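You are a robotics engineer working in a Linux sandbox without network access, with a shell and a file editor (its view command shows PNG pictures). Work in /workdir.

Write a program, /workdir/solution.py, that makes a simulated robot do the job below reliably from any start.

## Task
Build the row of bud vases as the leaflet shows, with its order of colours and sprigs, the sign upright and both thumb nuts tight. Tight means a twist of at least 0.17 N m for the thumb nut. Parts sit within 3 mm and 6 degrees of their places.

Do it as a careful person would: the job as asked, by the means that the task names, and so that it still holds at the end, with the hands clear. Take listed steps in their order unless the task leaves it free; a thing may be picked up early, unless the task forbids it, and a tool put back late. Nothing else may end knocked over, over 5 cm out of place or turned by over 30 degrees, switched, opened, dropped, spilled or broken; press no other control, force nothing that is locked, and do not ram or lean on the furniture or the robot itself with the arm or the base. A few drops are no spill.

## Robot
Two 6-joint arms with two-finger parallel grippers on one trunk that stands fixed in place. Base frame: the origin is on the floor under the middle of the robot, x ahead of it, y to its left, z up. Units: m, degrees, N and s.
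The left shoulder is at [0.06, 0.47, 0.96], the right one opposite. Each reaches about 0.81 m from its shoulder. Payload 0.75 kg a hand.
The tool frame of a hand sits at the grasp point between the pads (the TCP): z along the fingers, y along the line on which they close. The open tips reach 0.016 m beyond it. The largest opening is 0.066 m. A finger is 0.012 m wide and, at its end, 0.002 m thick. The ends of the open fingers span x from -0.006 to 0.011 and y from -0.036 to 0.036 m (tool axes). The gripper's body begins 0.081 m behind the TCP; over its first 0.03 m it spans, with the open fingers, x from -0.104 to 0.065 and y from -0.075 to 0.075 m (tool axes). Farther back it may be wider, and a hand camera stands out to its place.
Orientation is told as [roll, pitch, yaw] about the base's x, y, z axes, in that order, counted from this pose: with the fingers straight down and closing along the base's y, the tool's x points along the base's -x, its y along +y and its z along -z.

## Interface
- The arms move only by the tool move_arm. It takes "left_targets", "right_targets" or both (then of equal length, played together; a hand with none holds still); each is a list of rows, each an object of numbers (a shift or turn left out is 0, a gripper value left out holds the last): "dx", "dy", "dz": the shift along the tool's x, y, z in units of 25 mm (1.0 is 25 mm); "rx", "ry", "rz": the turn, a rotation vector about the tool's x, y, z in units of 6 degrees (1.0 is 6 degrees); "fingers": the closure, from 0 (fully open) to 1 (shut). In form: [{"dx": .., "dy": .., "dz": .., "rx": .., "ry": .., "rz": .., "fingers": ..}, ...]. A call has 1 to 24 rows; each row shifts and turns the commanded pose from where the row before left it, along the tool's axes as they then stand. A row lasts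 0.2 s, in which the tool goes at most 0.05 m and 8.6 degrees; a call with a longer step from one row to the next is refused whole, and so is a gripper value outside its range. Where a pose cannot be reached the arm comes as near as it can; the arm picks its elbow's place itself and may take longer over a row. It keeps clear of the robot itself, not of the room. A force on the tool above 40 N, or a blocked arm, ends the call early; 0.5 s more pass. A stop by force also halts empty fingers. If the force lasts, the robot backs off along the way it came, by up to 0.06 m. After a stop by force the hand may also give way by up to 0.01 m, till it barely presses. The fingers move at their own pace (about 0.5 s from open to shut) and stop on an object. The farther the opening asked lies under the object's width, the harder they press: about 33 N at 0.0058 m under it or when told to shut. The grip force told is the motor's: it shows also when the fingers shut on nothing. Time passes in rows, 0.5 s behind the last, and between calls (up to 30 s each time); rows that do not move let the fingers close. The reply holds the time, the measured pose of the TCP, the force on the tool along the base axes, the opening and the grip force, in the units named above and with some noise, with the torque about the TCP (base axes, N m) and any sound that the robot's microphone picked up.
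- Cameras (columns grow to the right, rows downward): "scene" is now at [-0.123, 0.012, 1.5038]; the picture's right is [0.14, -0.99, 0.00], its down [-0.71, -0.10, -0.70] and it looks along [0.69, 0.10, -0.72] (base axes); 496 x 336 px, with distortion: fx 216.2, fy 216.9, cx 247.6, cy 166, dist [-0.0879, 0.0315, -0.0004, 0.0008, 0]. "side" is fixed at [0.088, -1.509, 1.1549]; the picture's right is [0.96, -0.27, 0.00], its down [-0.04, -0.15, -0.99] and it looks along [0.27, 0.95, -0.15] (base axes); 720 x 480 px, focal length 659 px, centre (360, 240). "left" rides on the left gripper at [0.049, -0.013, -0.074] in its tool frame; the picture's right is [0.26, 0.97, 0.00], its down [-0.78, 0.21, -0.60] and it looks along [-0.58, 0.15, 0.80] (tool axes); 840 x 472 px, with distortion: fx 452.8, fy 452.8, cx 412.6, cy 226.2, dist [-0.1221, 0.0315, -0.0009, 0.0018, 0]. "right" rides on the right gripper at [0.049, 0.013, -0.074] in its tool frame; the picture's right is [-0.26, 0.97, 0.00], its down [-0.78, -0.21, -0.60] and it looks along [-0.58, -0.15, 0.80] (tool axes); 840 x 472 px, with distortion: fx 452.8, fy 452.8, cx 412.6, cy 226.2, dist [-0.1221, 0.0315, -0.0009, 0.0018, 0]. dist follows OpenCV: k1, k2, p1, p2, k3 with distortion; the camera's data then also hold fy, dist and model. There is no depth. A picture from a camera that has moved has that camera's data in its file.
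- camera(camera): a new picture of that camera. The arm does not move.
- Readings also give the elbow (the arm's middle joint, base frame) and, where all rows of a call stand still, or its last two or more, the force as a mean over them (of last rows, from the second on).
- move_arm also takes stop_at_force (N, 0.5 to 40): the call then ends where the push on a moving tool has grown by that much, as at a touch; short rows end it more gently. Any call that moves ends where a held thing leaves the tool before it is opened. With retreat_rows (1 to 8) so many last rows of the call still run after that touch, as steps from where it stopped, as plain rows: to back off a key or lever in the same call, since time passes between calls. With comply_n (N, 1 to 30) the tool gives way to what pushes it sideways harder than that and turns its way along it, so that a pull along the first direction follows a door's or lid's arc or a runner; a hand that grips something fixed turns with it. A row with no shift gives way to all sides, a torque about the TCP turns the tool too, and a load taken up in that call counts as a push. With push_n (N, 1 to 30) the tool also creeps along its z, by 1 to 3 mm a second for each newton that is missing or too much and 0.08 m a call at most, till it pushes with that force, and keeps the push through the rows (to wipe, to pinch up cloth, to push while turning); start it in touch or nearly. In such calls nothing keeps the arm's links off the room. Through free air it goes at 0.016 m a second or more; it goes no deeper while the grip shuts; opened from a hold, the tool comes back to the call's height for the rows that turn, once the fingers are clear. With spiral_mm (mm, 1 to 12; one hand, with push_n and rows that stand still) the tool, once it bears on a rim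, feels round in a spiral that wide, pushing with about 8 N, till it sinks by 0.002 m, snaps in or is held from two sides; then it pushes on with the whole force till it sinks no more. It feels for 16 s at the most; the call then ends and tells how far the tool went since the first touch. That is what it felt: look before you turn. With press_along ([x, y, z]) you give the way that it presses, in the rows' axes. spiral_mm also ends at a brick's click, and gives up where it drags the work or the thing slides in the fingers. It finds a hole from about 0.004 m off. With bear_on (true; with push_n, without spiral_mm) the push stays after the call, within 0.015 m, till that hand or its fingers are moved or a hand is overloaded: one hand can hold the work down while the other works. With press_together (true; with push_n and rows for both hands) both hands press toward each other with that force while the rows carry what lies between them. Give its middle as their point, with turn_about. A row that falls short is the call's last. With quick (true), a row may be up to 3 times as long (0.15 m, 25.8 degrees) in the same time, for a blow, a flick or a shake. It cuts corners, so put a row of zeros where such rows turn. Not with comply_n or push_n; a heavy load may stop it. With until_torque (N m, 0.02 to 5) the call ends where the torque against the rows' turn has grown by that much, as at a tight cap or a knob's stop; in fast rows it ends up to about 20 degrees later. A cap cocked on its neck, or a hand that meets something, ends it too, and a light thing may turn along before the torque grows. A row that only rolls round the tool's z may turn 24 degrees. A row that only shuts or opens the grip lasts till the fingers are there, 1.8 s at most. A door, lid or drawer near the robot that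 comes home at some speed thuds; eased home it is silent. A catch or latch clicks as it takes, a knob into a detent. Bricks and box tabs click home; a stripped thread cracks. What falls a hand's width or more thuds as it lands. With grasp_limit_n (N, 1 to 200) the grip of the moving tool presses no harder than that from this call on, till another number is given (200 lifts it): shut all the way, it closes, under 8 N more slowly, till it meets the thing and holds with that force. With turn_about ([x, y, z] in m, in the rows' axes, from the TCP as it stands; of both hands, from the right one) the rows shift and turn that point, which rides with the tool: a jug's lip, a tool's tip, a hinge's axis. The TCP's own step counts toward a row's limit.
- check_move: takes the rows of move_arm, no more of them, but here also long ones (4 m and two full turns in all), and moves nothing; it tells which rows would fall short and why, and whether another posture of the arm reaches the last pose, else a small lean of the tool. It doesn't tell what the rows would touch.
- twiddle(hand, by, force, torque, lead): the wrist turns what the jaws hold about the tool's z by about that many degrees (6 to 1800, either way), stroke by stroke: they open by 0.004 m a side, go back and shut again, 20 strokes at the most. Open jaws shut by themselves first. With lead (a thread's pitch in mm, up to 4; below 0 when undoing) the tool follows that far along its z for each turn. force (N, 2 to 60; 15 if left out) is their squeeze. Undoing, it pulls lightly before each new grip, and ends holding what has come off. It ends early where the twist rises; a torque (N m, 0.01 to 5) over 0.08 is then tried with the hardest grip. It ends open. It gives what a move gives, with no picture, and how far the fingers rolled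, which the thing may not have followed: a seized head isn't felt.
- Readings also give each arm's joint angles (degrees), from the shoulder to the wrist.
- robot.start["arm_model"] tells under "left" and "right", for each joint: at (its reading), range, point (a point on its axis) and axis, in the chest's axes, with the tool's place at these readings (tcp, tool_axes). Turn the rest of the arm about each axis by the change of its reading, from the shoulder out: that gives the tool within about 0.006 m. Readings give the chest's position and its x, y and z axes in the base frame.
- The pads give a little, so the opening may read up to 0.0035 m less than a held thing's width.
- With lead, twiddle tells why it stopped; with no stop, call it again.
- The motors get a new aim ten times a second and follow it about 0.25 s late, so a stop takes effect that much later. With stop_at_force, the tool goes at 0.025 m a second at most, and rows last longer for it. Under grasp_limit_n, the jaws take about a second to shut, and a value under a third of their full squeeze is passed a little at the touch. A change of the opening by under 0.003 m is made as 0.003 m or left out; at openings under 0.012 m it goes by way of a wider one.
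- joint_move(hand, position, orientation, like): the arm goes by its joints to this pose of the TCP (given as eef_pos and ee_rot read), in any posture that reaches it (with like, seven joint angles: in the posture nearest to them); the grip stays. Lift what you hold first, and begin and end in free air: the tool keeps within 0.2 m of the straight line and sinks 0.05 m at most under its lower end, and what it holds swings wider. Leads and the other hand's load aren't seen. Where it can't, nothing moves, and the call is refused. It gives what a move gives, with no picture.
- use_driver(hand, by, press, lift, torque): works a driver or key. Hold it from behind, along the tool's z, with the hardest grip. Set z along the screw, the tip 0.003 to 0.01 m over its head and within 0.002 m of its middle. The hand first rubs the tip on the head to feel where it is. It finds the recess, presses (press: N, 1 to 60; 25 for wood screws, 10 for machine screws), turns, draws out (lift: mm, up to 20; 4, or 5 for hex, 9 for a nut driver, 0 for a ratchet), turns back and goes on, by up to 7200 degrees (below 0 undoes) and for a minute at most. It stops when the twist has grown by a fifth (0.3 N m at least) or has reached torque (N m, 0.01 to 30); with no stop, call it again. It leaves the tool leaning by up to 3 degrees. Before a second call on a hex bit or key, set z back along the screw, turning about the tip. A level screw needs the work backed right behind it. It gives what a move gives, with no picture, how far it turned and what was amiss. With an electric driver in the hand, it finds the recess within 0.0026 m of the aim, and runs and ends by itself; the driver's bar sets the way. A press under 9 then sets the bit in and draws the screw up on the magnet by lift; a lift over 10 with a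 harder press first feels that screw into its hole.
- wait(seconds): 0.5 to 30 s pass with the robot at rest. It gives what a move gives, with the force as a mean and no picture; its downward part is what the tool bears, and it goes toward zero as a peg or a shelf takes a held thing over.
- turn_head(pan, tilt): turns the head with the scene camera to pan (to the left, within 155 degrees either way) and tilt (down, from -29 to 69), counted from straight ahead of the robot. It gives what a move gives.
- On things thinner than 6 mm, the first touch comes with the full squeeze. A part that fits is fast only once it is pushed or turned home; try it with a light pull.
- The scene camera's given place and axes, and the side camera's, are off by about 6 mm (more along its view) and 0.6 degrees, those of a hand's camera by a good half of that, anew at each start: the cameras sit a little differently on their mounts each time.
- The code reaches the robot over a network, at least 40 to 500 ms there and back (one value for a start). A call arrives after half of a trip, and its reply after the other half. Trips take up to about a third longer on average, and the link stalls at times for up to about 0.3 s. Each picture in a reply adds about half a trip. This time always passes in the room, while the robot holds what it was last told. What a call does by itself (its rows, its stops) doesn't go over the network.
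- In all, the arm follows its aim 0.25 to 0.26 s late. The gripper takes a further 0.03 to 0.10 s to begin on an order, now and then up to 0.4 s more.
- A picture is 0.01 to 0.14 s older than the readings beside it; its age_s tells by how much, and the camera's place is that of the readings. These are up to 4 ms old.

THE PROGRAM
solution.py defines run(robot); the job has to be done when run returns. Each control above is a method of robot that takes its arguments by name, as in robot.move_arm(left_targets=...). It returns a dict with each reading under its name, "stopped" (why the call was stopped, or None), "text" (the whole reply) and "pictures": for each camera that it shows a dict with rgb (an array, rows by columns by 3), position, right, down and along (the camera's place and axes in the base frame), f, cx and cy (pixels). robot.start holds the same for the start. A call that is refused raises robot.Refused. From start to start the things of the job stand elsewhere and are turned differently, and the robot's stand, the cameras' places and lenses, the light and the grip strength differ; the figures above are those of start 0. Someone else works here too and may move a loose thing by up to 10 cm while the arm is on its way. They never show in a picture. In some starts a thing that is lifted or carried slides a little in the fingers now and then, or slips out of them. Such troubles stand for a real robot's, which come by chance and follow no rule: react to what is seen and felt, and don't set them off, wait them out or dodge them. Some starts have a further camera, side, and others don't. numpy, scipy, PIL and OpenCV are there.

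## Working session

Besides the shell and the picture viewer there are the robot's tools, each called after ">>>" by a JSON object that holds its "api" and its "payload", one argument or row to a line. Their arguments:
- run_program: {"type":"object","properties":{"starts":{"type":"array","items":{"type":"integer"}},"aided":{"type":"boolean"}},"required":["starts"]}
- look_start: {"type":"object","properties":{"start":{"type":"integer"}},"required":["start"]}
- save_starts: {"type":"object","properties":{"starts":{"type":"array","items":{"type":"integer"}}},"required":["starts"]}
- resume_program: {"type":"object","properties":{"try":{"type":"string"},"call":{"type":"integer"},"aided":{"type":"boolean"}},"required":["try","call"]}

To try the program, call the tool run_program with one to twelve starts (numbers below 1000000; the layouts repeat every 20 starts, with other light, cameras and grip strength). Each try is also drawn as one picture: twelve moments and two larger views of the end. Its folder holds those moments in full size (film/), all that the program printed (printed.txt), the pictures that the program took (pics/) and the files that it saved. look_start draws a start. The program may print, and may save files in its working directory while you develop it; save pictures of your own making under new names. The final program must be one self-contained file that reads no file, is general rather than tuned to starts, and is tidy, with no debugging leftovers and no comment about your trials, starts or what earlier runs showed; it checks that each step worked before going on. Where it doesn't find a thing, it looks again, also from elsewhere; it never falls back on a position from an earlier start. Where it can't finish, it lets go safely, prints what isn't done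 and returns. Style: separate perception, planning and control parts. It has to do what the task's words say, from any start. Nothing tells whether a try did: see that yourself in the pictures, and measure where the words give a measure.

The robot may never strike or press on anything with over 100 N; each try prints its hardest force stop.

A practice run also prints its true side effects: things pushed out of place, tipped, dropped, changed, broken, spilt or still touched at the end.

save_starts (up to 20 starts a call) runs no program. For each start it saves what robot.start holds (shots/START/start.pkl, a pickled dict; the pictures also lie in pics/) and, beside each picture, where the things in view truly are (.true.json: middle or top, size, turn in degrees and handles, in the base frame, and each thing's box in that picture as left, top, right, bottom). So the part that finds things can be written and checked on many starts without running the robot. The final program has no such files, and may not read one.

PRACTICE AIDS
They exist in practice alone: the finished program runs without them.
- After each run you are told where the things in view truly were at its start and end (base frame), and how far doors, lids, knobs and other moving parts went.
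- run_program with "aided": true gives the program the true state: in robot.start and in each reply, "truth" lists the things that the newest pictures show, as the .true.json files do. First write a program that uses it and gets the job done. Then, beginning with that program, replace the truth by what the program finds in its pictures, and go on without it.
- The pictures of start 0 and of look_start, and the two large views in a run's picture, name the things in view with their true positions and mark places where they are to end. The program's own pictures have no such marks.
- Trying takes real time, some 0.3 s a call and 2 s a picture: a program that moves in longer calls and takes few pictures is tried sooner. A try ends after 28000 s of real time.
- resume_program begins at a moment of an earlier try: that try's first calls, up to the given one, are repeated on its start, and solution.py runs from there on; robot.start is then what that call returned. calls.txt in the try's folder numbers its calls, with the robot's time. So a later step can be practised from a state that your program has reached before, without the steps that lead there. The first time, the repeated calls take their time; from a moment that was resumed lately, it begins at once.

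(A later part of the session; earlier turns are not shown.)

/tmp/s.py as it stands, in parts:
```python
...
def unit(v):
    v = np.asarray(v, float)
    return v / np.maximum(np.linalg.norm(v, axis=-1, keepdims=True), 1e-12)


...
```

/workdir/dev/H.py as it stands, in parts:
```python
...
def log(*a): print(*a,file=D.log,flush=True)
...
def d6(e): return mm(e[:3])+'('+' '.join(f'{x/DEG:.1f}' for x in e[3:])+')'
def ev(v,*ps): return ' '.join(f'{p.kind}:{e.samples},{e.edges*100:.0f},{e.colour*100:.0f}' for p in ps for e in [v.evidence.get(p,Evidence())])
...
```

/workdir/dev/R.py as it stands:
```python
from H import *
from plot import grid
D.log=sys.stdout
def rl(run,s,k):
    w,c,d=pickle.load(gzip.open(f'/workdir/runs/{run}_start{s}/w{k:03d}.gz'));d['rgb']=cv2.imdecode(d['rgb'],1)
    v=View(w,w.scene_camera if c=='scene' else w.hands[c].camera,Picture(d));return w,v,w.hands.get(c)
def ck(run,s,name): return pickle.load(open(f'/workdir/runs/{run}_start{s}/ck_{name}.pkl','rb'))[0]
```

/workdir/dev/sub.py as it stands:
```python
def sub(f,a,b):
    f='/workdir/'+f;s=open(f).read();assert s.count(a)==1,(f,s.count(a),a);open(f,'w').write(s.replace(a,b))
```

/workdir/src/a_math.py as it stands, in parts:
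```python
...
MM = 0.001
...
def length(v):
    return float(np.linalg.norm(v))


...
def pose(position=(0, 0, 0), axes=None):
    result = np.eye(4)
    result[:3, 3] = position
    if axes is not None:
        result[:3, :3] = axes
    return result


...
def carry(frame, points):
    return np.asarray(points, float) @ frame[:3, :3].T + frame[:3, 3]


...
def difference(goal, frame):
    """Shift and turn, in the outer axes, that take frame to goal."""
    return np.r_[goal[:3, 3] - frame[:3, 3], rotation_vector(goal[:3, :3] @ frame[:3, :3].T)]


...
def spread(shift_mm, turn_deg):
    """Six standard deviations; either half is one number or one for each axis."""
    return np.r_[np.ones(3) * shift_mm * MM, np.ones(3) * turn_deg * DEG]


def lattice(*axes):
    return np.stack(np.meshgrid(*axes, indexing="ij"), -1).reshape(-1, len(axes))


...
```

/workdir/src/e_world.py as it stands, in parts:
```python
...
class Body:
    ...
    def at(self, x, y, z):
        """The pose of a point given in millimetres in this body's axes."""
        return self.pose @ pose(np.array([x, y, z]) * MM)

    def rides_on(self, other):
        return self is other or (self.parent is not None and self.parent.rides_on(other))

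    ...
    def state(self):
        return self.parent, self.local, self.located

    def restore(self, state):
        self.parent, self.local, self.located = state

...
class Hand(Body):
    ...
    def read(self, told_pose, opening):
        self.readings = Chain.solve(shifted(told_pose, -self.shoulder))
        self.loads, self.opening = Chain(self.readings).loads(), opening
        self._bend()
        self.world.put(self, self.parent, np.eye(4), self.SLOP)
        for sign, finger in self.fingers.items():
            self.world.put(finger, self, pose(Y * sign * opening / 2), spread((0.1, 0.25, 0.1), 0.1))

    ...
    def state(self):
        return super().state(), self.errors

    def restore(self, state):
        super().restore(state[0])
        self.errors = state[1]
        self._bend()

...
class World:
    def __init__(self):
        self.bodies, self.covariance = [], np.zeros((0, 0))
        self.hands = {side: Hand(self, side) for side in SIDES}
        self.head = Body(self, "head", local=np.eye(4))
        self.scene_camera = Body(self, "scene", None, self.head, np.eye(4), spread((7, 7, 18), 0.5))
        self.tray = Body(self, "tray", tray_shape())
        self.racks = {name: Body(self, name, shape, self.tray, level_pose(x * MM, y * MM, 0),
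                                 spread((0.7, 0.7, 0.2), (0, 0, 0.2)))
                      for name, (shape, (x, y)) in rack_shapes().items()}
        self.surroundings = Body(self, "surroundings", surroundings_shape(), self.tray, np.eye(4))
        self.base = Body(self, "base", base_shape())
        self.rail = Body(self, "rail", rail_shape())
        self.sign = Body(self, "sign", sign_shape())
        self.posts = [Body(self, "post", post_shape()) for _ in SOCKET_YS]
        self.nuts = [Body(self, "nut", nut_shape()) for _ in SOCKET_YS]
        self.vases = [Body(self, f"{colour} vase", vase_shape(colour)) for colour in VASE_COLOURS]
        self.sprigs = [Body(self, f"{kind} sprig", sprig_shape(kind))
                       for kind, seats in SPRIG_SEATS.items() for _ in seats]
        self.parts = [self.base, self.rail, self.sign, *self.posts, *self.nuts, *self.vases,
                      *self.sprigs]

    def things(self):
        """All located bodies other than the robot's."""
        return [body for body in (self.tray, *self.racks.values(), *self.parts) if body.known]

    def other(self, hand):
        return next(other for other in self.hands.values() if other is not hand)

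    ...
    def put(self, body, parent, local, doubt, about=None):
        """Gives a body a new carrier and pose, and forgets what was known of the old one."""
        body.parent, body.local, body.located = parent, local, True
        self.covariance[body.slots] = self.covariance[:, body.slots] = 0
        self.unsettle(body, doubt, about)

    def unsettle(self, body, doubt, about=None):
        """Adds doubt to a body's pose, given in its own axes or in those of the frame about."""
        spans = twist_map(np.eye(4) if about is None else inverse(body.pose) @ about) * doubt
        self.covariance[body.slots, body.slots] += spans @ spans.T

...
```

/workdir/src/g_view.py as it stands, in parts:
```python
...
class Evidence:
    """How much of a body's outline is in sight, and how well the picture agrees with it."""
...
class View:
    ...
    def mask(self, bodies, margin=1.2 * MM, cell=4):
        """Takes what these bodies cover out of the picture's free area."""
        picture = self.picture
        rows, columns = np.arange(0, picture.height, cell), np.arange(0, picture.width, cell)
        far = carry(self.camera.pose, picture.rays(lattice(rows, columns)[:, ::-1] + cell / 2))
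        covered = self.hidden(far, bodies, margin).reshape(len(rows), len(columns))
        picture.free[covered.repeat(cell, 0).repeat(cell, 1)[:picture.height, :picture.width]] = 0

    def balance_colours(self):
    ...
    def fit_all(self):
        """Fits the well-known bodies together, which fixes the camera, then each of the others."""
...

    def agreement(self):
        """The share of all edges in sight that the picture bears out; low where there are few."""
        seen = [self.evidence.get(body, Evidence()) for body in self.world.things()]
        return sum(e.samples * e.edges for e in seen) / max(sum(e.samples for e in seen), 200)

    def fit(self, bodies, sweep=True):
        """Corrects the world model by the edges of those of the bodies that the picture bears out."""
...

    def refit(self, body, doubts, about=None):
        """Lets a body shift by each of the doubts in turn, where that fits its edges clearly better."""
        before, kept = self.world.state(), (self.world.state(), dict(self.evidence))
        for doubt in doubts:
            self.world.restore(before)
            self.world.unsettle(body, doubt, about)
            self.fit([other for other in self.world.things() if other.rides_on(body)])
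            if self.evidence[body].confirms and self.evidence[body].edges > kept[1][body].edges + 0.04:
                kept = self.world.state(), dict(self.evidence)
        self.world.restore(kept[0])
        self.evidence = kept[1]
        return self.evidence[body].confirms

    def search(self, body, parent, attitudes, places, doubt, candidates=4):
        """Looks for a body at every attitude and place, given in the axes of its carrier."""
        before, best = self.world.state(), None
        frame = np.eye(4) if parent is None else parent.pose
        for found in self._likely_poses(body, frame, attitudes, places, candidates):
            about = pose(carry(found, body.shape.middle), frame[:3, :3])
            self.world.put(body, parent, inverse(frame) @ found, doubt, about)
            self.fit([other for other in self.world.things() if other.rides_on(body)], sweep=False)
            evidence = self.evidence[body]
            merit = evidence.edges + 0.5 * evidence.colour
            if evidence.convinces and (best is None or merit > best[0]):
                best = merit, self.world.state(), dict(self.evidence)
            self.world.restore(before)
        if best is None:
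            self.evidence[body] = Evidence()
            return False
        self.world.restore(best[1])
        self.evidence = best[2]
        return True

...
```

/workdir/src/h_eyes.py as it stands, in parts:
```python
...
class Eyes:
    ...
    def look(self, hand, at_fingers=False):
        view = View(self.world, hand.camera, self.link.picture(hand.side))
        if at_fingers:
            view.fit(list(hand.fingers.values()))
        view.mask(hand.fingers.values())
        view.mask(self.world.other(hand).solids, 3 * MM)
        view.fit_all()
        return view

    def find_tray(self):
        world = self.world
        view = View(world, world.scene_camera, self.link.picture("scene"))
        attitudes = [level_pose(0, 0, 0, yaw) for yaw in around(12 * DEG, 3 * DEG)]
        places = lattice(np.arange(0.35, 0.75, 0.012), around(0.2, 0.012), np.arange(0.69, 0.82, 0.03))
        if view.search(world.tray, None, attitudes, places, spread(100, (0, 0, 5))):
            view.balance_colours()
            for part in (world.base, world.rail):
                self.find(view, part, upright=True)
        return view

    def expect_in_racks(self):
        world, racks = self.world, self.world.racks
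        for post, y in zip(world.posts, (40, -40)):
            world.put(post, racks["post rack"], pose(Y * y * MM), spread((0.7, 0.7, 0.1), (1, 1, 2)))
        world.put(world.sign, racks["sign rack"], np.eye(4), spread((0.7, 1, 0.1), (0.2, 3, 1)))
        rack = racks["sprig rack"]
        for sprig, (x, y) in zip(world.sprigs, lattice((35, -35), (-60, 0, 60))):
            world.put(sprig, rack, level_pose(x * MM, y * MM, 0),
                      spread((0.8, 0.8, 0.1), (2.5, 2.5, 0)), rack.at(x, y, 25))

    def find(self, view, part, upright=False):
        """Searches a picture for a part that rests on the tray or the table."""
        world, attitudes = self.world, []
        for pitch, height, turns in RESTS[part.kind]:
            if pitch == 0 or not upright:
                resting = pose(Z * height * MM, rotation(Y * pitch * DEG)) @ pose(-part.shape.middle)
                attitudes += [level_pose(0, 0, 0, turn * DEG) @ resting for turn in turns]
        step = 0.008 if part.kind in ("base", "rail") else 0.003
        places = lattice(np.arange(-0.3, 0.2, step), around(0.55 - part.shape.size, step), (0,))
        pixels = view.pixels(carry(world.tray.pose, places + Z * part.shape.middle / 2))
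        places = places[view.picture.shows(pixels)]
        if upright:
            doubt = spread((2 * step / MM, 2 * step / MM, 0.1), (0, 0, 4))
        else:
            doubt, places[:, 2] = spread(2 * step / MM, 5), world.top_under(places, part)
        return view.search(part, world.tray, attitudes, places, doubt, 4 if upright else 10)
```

```bash
cd /workdir/dev; cat > e2.py <<'E'
from sub import sub
# world
sub('src/e_world.py','spread((0.7, 0.7, 0.2), (0, 0, 0.2)))','spread((0.3, 0.3, 0.1), (0, 0, 0.1)))')
# view
sub('src/g_view.py','''    def agreement(self):
        """The share of all edges in sight that the picture bears out; low where there are few."""
        seen = [self.evidence.get(body, Evidence()) for body in self.world.things()]
        return sum(e.samples * e.edges for e in seen) / max(sum(e.samples for e in seen), 200)
''','''    def agreement(self, bodies=None, enough=200):
        """The share of the edges in sight that the picture bears out; low where there are few."""
        seen = [self.evidence.get(body, Evidence()) for body in bodies or self.world.things()]
        return sum(e.samples * e.edges for e in seen) / max(sum(e.samples for e in seen), enough)
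''')
sub('src/g_view.py','''    def refit(self, body, doubts, about=None):
        """Lets a body shift by each of the doubts in turn, where that fits its edges clearly better."""
        before, kept = self.world.state(), (self.world.state(), dict(self.evidence))
        for doubt in doubts:
            self.world.restore(before)
            self.world.unsettle(body, doubt, about)
            self.fit([other for other in self.world.things() if other.rides_on(body)])
            if self.evidence[body].confirms and self.evidence[body].edges > kept[1][body].edges + 0.04:
                kept = self.world.state(), dict(self.evidence)
        self.world.restore(kept[0])
        self.evidence = kept[1]
        return self.evidence[body].confirms
''','''    def refit(self, body, doubts, about=None, gain=0.04):
        """Lets a body shift by each of the doubts in turn, where its edges then agree better by gain."""
        before, riders = self.world.state(), self.world.riders(body)
        best = self.agreement(riders, 1), before, dict(self.evidence)
        for doubt in doubts:
            self.world.restore(before)
            self.world.unsettle(body, doubt, about)
            self.fit(riders)
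            agreement = self.agreement(riders, 1)
            if agreement > best[0] + gain and (self.evidence[body].confirms or self.agreement(riders) > 0.6):
                best = agreement, self.world.state(), dict(self.evidence)
        self.world.restore(best[1])
        self.evidence = best[2]
        return self.evidence[body].confirms
''')
sub('src/g_view.py','self.fit([other for other in self.world.things() if other.rides_on(body)], sweep=False)','self.fit(self.world.riders(body), sweep=False)')
sub('src/e_world.py','''    def other(self, hand):''','''    def riders(self, carrier):
        """A body and all that it carries."""
        return [body for body in self.things() if body.rides_on(carrier)]

    def lost(self):
        return [part for part in self.parts if not part.located]

    def other(self, hand):''')
# eyes
sub('src/h_eyes.py','''        view.fit_all()
        return view
''','''        view.fit_all()
        return view

    def track(self, hand):
        """A look that also follows the tray or the base, if it has been nudged."""
        view = self.look(hand)
        for carrier in (self.world.tray, self.world.base):
            riders = self.world.riders(carrier)
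            if sum(view.evidence[body].samples for body in riders) > 150 and view.agreement(riders) < 0.5:
                view.refit(carrier, (sliding(3, 0.7), sliding(12, 2)), gain=0.2)
                log("TRACK", carrier.name, d6(difference(carrier.local, np.eye(4))), view.agreement(riders))
        return view
''')
sub('src/h_eyes.py','''        if view.search(world.tray, None, attitudes, places, spread(100, (0, 0, 5))):
            view.balance_colours()
            for part in (world.base, world.rail):
                self.find(view, part, upright=True)
        return view
''','''        if view.search(world.tray, None, attitudes, places, spread(100, (0, 0, 5))):
            view.balance_colours()
        return view
''')
sub('src/h_eyes.py','''spread((0.7, 1, 0.1), (0.2, 3, 1)))
''','''spread((0.5, 0.7, 0.1), (0.2, 1.5, 0.7)))
        world.put(world.rail, racks["rail rack"], pose(Z * REST_HEIGHT * MM), sliding(1.5, 0.5))
''')
sub('src/a_math.py','''def lattice(''','''def sliding(shift_mm, turn_deg):
    """The spread of a thing that stays flat on its support."""
    return spread((shift_mm, shift_mm, 0.1), (0, 0, turn_deg))


def lattice(''')
sub('src/h_eyes.py','spread((2 * step / MM, 2 * step / MM, 0.1), (0, 0, 4))','sliding(2 * step / MM, 4)')
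E
python3 e2.py; cat > u4.py <<'E'
from R import *
import re
from multiprocessing import Pool
def one(a):
    s,k,name=a
    w,v,h=rl('022',s,k)
    v.mask(h.fingers.values());v.mask(w.other(h).solids,3*MM);v.fit_all()
    p=min((p for p in w.parts if p.name==name),key=lambda p:length(carry(p.pose,np.array(HANDLING[p.kind].spots[0])*MM)-h.at(0,0,60)[:3,3]))
    e0=ev(v,p);P=p.pose;t=time.time()
    v.refit(p,(spread((1.5,1.5,0),(3,3,2)),spread((4,4,0),(5,5,5))),gain=.06)
    sp=pose(np.array(HANDLING[p.kind].spots[0])*MM)
    return f"{s} {k} {e0} {ev(v,p)} {d6(difference(p.pose@sp,P@sp))} {time.time()-t:.1f}" if e0!=ev(v,p) else e0
J=[]
for s in range(4,10):
    L=open(f'/workdir/runs/022_start{s}/log.txt').read().split('\n')
    for a,b in zip(L,L[1:]):
        m=re.match(r'(.*) (left|right) tilt',a)
        if m and b.startswith('  v'): J.append((s,int(b.split()[0][1:]),m[1]))
with Pool(os.cpu_count()) as P: O=P.map(one,J)
print(os.cpu_count());print('\n'.join(o for o in O if ' ' in o));print(' '.join(sorted(o for o in O if ' ' not in o)))
E
OMP_NUM_THREADS=1 OPENBLAS_NUM_THREADS=1 python3 u4.py
```

```text
2
4 172 sprig:95,70,55 sprig:95,76,53 (-0.3 -4.3 0.1)(2.1 -0.3 0.1) 0.3
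4 181 sprig:100,73,78 sprig:97,83,72 (-3.1 -3.9 -0.1)(1.8 -1.7 0.1) 0.3
4 190 sprig:103,77,78 sprig:101,87,73 (-2.8 -4.1 -0.0)(1.9 -1.6 0.1) 0.3
5 78 sign:97,59,36 sign:96,86,64 (-4.6 -0.6 0.5)(0.2 -4.9 -0.6) 0.4
5 192 sprig:103,41,63 sprig:106,73,56 (0.8 -9.6 0.0)(4.7 0.6 0.2) 0.3
5 210 sprig:107,77,78 sprig:103,85,71 (-5.3 -7.2 -0.2)(2.9 -2.7 0.2) 0.3
6 64 vase:83,76,88 vase:84,84,89 (0.6 -0.3 0.0)(-0.0 0.2 0.0) 0.4
6 86 sign:96,63,28 sign:94,88,55 (-4.6 -0.3 0.5)(0.2 -4.8 -0.1) 0.4
6 189 sprig:99,76,67 sprig:97,84,63 (-0.2 -3.1 0.1)(1.4 -0.1 0.1) 0.3
6 198 sprig:104,45,79 sprig:100,82,72 (-3.0 -3.4 -0.1)(1.5 -1.7 0.1) 0.4
7 95 nut:103,46,75 nut:102,80,80 (-0.3 1.9 0.0)(-0.4 -0.1 0.0) 0.3
7 167 sprig:97,69,67 sprig:98,79,61 (-0.4 -7.3 0.0)(3.6 -0.4 0.1) 0.3
7 176 sprig:102,77,86 sprig:101,86,79 (-2.8 -3.0 -0.1)(1.3 -1.7 0.1) 0.3
7 190 sprig:99,78,85 sprig:96,86,72 (-4.9 -6.8 -0.1)(2.9 -2.3 0.2) 0.3
8 171 sprig:108,80,78 sprig:106,86,72 (-2.5 -3.6 -0.0)(1.7 -1.3 0.1) 0.3
8 180 sprig:107,76,73 sprig:106,84,72 (-2.7 -3.8 -0.0)(1.7 -1.5 0.1) 0.3
9 19 post:129,73,70 post:124,79,71 (-0.2 1.3 -0.1)(-1.2 0.1 -0.0) 0.4
9 83 sign:99,69,44 sign:96,88,52 (-7.9 -0.9 1.3)(0.3 -4.9 0.1) 0.4
nut:100,83,81 nut:100,83,82 nut:101,77,73 nut:102,77,80 nut:102,78,76 nut:102,78,78 nut:103,75,80 nut:103,78,79 nut:103,79,76 nut:103,81,82 nut:104,78,78 nut:104,83,81 nut:99,75,78 nut:99,85,80 post:124,77,70 post:125,76,76 post:125,79,72 post:127,74,80 post:128,78,75 post:129,74,76 post:130,78,76 post:130,79,76 post:130,79,78 post:131,74,73 post:131,80,76 post:132,78,71 post:133,72,74 post:133,77,67 post:133,79,72 post:133,79,74 post:136,77,74 rail:275,86,86 rail:277,83,81 rail:289,85,90 rail:294,85,87 rail:303,85,88 sign:102,84,68 sign:103,67,79 sign:104,78,75 sign:98,84,71 sprig:103,74,64 sprig:107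,82,77 sprig:58,84,92 sprig:62,80,91 sprig:64,86,90 sprig:66,83,89 sprig:67,81,89 sprig:69,75,80 sprig:69,87,90 sprig:71,76,85 sprig:71,86,86 sprig:75,74,85 sprig:76,82,88 sprig:76,85,85 sprig:77,75,79 sprig:77,85,90 sprig:79,81,80 sprig:96,74,66 sprig:98,82,91 vase:100,82,88 vase:101,81,82 vase:102,82,86 vase:106,81,87 vase:108,72,88 vase:112,71,89 vase:114,79,88 vase:119,77,83 vase:82,84,88 vase:83,86,82 vase:85,82,89 vase:85,85,81 vase:85,86,92 vase:86,82,87 vase:86,85,95 vase:87,81,84 vase:87,83,89 vase:87,84,93 vase:87,86,95 vase:87,87,93 vase:88,83,84 vase:89,84,85 vase:90,79,90 vase:90,81,91 vase:90,88,93 vase:91,79,85 vase:91,79,85 vase:91,81,83 vase:91,83,85 vase:92,82,91 vase:92,85,88 vase:93,79,89 vase:93,85,88 vase:95,80,88 vase:96,87,88 vase:97,79,84
```

```bash
cd /workdir; for s in 4 5 6 7 8; do echo "--- $s"; awk '/^== s6 /{f=1} f' runs/022_start$s/log.txt | awk '/sprig right tilt/{n=0; printf "%s ", $0} /hold/{n++; if(n==4) printf "%s ",$0} /SETB|opening/{print} /second/{print}' | sed 's/  */ /g; s/sprig right//' | cut -c1-190; done
```

```text
--- 4
money plant  tilt 68 (650.8 -355.0 748.5) hold 0.0034 (0.3 0.1 0.2)(0.1 1.0 -0.3) sprig:88,82,90 vase:52,66,64 second (-0.3 -0.3 -0.2)(2.0 0.2 0.0)
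money plant  tilt 45 (650.3 -295.1 749.0) hold 0.0035 (-1.9 -0.1 -0.1)(0.1 0.7 -0.1) sprig:103,82,89 vase:56,79,56 second (1.8 -1.3 -0.1)(-2.8 -2.3 -0.1)
money plant  tilt 45 (650.2 -235.3 749.1) hold 0.0032 (-2.6 0.4 3.4)(0.4 0.8 -0.6) sprig:89,89,87 vase:57,73,74 second (-3.1 0.6 -0.1)(1.7 3.9 0.1)
flower  tilt 76 (581.3 -355.6 749.3) hold 0.0036 (-0.3 0.1 0.1)(-0.0 0.7 -0.3) sprig:92,82,71 vase:59,72,55 second (0.9 1.6 -0.3)(3.3 -0.0 0.1)
flower  tilt 45 (581.3 -295.4 749.5) hold 0.0036 (-2.3 0.7 3.3)(0.1 2.3 -0.9) sprig:81,90,75 vase:46,69,69 second (-2.4 -0.2 -0.2)(1.0 3.3 0.1)
flower  tilt 45 (581.3 -235.3 749.3) hold 0.0035 (-3.3 -0.1 3.3)(0.1 1.1 0.2) sprig:109,85,77 vase:52,73,61 second (-1.6 0.7 -0.2)(1.5 3.0 0.1)
--- 5
money plant  tilt 68 (654.6 -351.4 748.9) hold 0.0033 (2.2 -0.3 2.9)(-0.2 1.5 0.2) sprig:110,86,86 vase:53,73,69 second (0.4 0.8 -0.1)(2.6 0.2 0.0)
money plant  tilt 45 (653.3 -291.5 750.7) hold 0.0034 (-2.6 -0.3 2.3)(-0.2 1.4 -0.1) sprig:113,87,87 vase:54,83,64 second (0.9 0.3 -0.0)(-1.7 0.2 -0.0)
money plant  tilt 45 (652.6 -231.7 750.7) hold 0.0033 (0.1 0.1 2.9)(0.3 1.5 -0.2) sprig:98,86,91 vase:62,80,71 second (-1.7 0.5 -0.2)(0.8 3.4 0.1)
flower  tilt 68 (586.1 -352.6 750.8) hold 0.0033 (-0.5 -0.1 -1.0)(0.1 1.2 -0.5) sprig:131,86,69 vase:46,84,66 second (-1.2 -0.5 -0.2)(-0.4 2.9 -0.0)
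flower  tilt 45 (585.8 -292.3 750.9) hold 0.0032 (-2.0 -0.1 2.9)(-0.3 1.9 -0.4) sprig:83,89,84 vase:57,77,62 second (-1.3 -1.8 -0.1)(-2.2 3.0 -0.1)
flower  tilt 45 (585.5 -231.7 750.9) hold 0.0033 (-2.6 0.2 1.8)(0.3 2.6 -1.0) sprig:80,86,85 vase:42,71,67 second (-3.5 1.3 -0.3)(2.6 3.8 0.2)
--- 6
money plant  tilt 68 (650.0 -354.4 747.6) hold 0.0034 (-0.2 0.2 0.7)(-0.2 0.5 -0.3) sprig:104,82,85 vase:52,74,76 second (-0.2 -0.7 -0.1)(1.6 0.3 0.0)
money plant  tilt 45 (649.4 -295.3 748.6) hold 0.0034 (-2.9 0.1 2.9)(0.0 1.4 -0.3) sprig:96,86,87 vase:61,82,63 second (0.0 3.0 -0.1)(4.1 0.6 0.1)
money plant  tilt 45 (649.7 -234.7 748.8) hold 0.0034 (-2.3 0.1 3.3)(-0.1 2.6 -0.3) sprig:112,87,85 vase:56,81,65 second (-3.3 -1.1 -0.1)(-0.8 4.4 0.1)
flower  tilt 60 (580.8 -355.4 749.0) hold 0.0036 (1.4 0.3 0.9)(-0.1 1.6 -0.5) sprig:110,87,73 vase:49,79,68 second (-1.2 -2.8 -0.3)(-4.0 0.5 -0.2)
flower  tilt 52 (581.1 -295.3 749.3) hold 0.0037 (0.1 0.3 0.0)(0.3 0.8 -0.3) sprig:80,90,81 vase:45,79,66 second (-2.5 1.0 -0.1)(0.7 3.8 0.0)
flower  tilt 45 (581.1 -235.3 749.5) hold 0.0036 (-3.7 0.0 2.2)(0.0 1.3 -0.2) sprig:107,85,74 vase:54,80,61 second (-1.3 -0.1 -0.1)(-1.4 2.6 0.1)
--- 7
money plant  tilt 68 (651.5 -352.8 749.0) hold 0.0036 (1.0 0.4 1.4)(0.3 0.2 0.1) sprig:89,86,92 vase:52,72,75 second (-0.3 0.9 -0.1)(2.6 -0.4 0.0)
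money plant  tilt 45 (650.8 -293.0 749.0) hold 0.0032 (-5.0 1.1 5.2)(-0.3 2.9 0.5) sprig:120,82,92 vase:56,81,58 second (-2.6 -0.3 -0.2)(-0.1 4.1 0.1)
money plant  tilt 45 (650.2 -232.8 749.0) hold 0.0034 (-1.5 0.9 2.8)(0.3 1.5 -0.5) sprig:87,86,88 vase:43,74,78 second (-0.3 1.8 -0.2)(-0.2 2.3 0.0)
flower  tilt 60 (581.3 -353.9 749.1) hold 0.0034 (-1.0 0.4 0.4)(0.1 0.8 0.1) sprig:90,84,85 vase:48,72,62 second (-2.2 2.4 -0.2)(2.6 3.6 0.2)
flower  tilt 45 (580.9 -293.5 748.9) opening 0.002
SETBACK put a flower sprig in the green vase the fingers did not close on the flower sprig 755
flower  tilt 45 (580.9 -294.7 748.8) hold 0.0036 (-3.2 1.1 2.7)(0.5 0.8 -0.9) sprig:84,88,71 vase:57,76,58 second (-3.1 1.3 -0.1)(1.4 3.9 0.0)
flower  tilt 45 (580.5 -233.9 748.8) hold 0.0036 (-3.5 0.4 4.7)(-0.1 3.1 -0.2) sprig:121,89,81 vase:52,74,58 second (0.1 0.6 -0.0)(-0.8 -1.9 -0.0)
--- 8
money plant  tilt 68 (652.4 -355.3 747.2) hold 0.0036 (0.5 -0.7 0.0)(0.3 0.6 -0.2) sprig:97,83,86 vase:56,73,61 second (-1.5 1.4 -0.1)(3.0 1.5 0.1)
money plant  tilt 45 (651.9 -295.4 747.2) hold 0.0034 (0.5 -0.7 1.1)(-0.1 1.3 -0.3) sprig:106,87,87 vase:57,83,47 second (-2.8 2.0 -0.1)(2.6 3.7 0.1)
money plant  tilt 45 (652.0 -235.2 747.3) hold 0.0036 (-3.0 -0.2 4.0)(0.4 1.7 -0.9) sprig:98,90,89 vase:61,80,63 second (0.3 1.1 -0.1)(2.8 -0.5 0.1)
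flower  tilt 60 (582.7 -355.4 747.3) hold 0.0031 (-0.4 -0.6 1.2)(0.1 0.6 -0.1) sprig:118,87,71 vase:49,85,65 second (-2.7 2.7 -0.3)(2.4 3.6 0.2)
flower  tilt 45 (583.0 -295.5 747.3) hold 0.0036 (-3.2 -0.8 5.7)(0.0 0.8 -0.7) sprig:89,90,81 vase:58,79,65 second (-2.8 2.5 -0.2)(3.3 3.4 0.1)
flower  tilt 45 (583.0 -235.3 747.3) hold 0.0036 (-2.2 -0.7 2.6)(0.1 0.8 -0.2) sprig:109,85,83 vase:55,77,59 second (-2.5 0.6 -0.1)(0.5 3.9 0.1)
```

```bash
cd /workdir/dev; cat > u5.py <<'E'
from R import *
import re
from multiprocessing import Pool
def one(a):
    s,k,name=a;out=[]
    for r in (2,2.1,2.2):
        w,v,h=rl('022',s,k)
        for p in w.sprigs: p.shape.turned[:,0]=r*MM
        v.mask(h.fingers.values());v.mask(w.other(h).solids,3*MM);v.fit_all()
        p=min((p for p in w.parts if p.name==name),key=lambda p:length(carry(p.pose,np.array(HANDLING[p.kind].spots[0])*MM)-h.at(0,0,60)[:3,3]))
        P=p.pose
        v.refit(p,(spread((4,4,0),(3,3,0)),),gain=-1)
        sp=np.array(HANDLING[p.kind].spots[0])*MM
        d=carry(p.pose,sp)-carry(P,sp);out+=[d@unit(h.pose[:3,2]*(1,1,0))*1e3,v.evidence[p].edges]
    return [name[0]=='m']+out
J=[]
for s in range(4,10):
    L=open(f'/workdir/runs/022_start{s}/log.txt').read().split('\n')
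    for a,b in zip(L,L[1:]):
        m=re.match(r'(.* sprig) (left|right) tilt',a)
        if m and b.startswith('  v'): J.append((s,int(b.split()[0][1:]),m[1]))
with Pool(2) as P: O=np.array(P.map(one,J))
for t in (0,1): print(O[O[:,0]==t].mean(0),O[O[:,0]==t].std(0))
E
OMP_NUM_THREADS=1 OPENBLAS_NUM_THREADS=1 python3 u5.py
```

```text
[ 0.   -5.61  0.82 -3.5   0.83 -1.99  0.83] [0.   2.39 0.04 2.39 0.03 2.43 0.03]
[ 1.   -4.57  0.83 -2.19  0.84  0.06  0.84] [0.   0.64 0.04 0.62 0.04 0.61 0.03]
```

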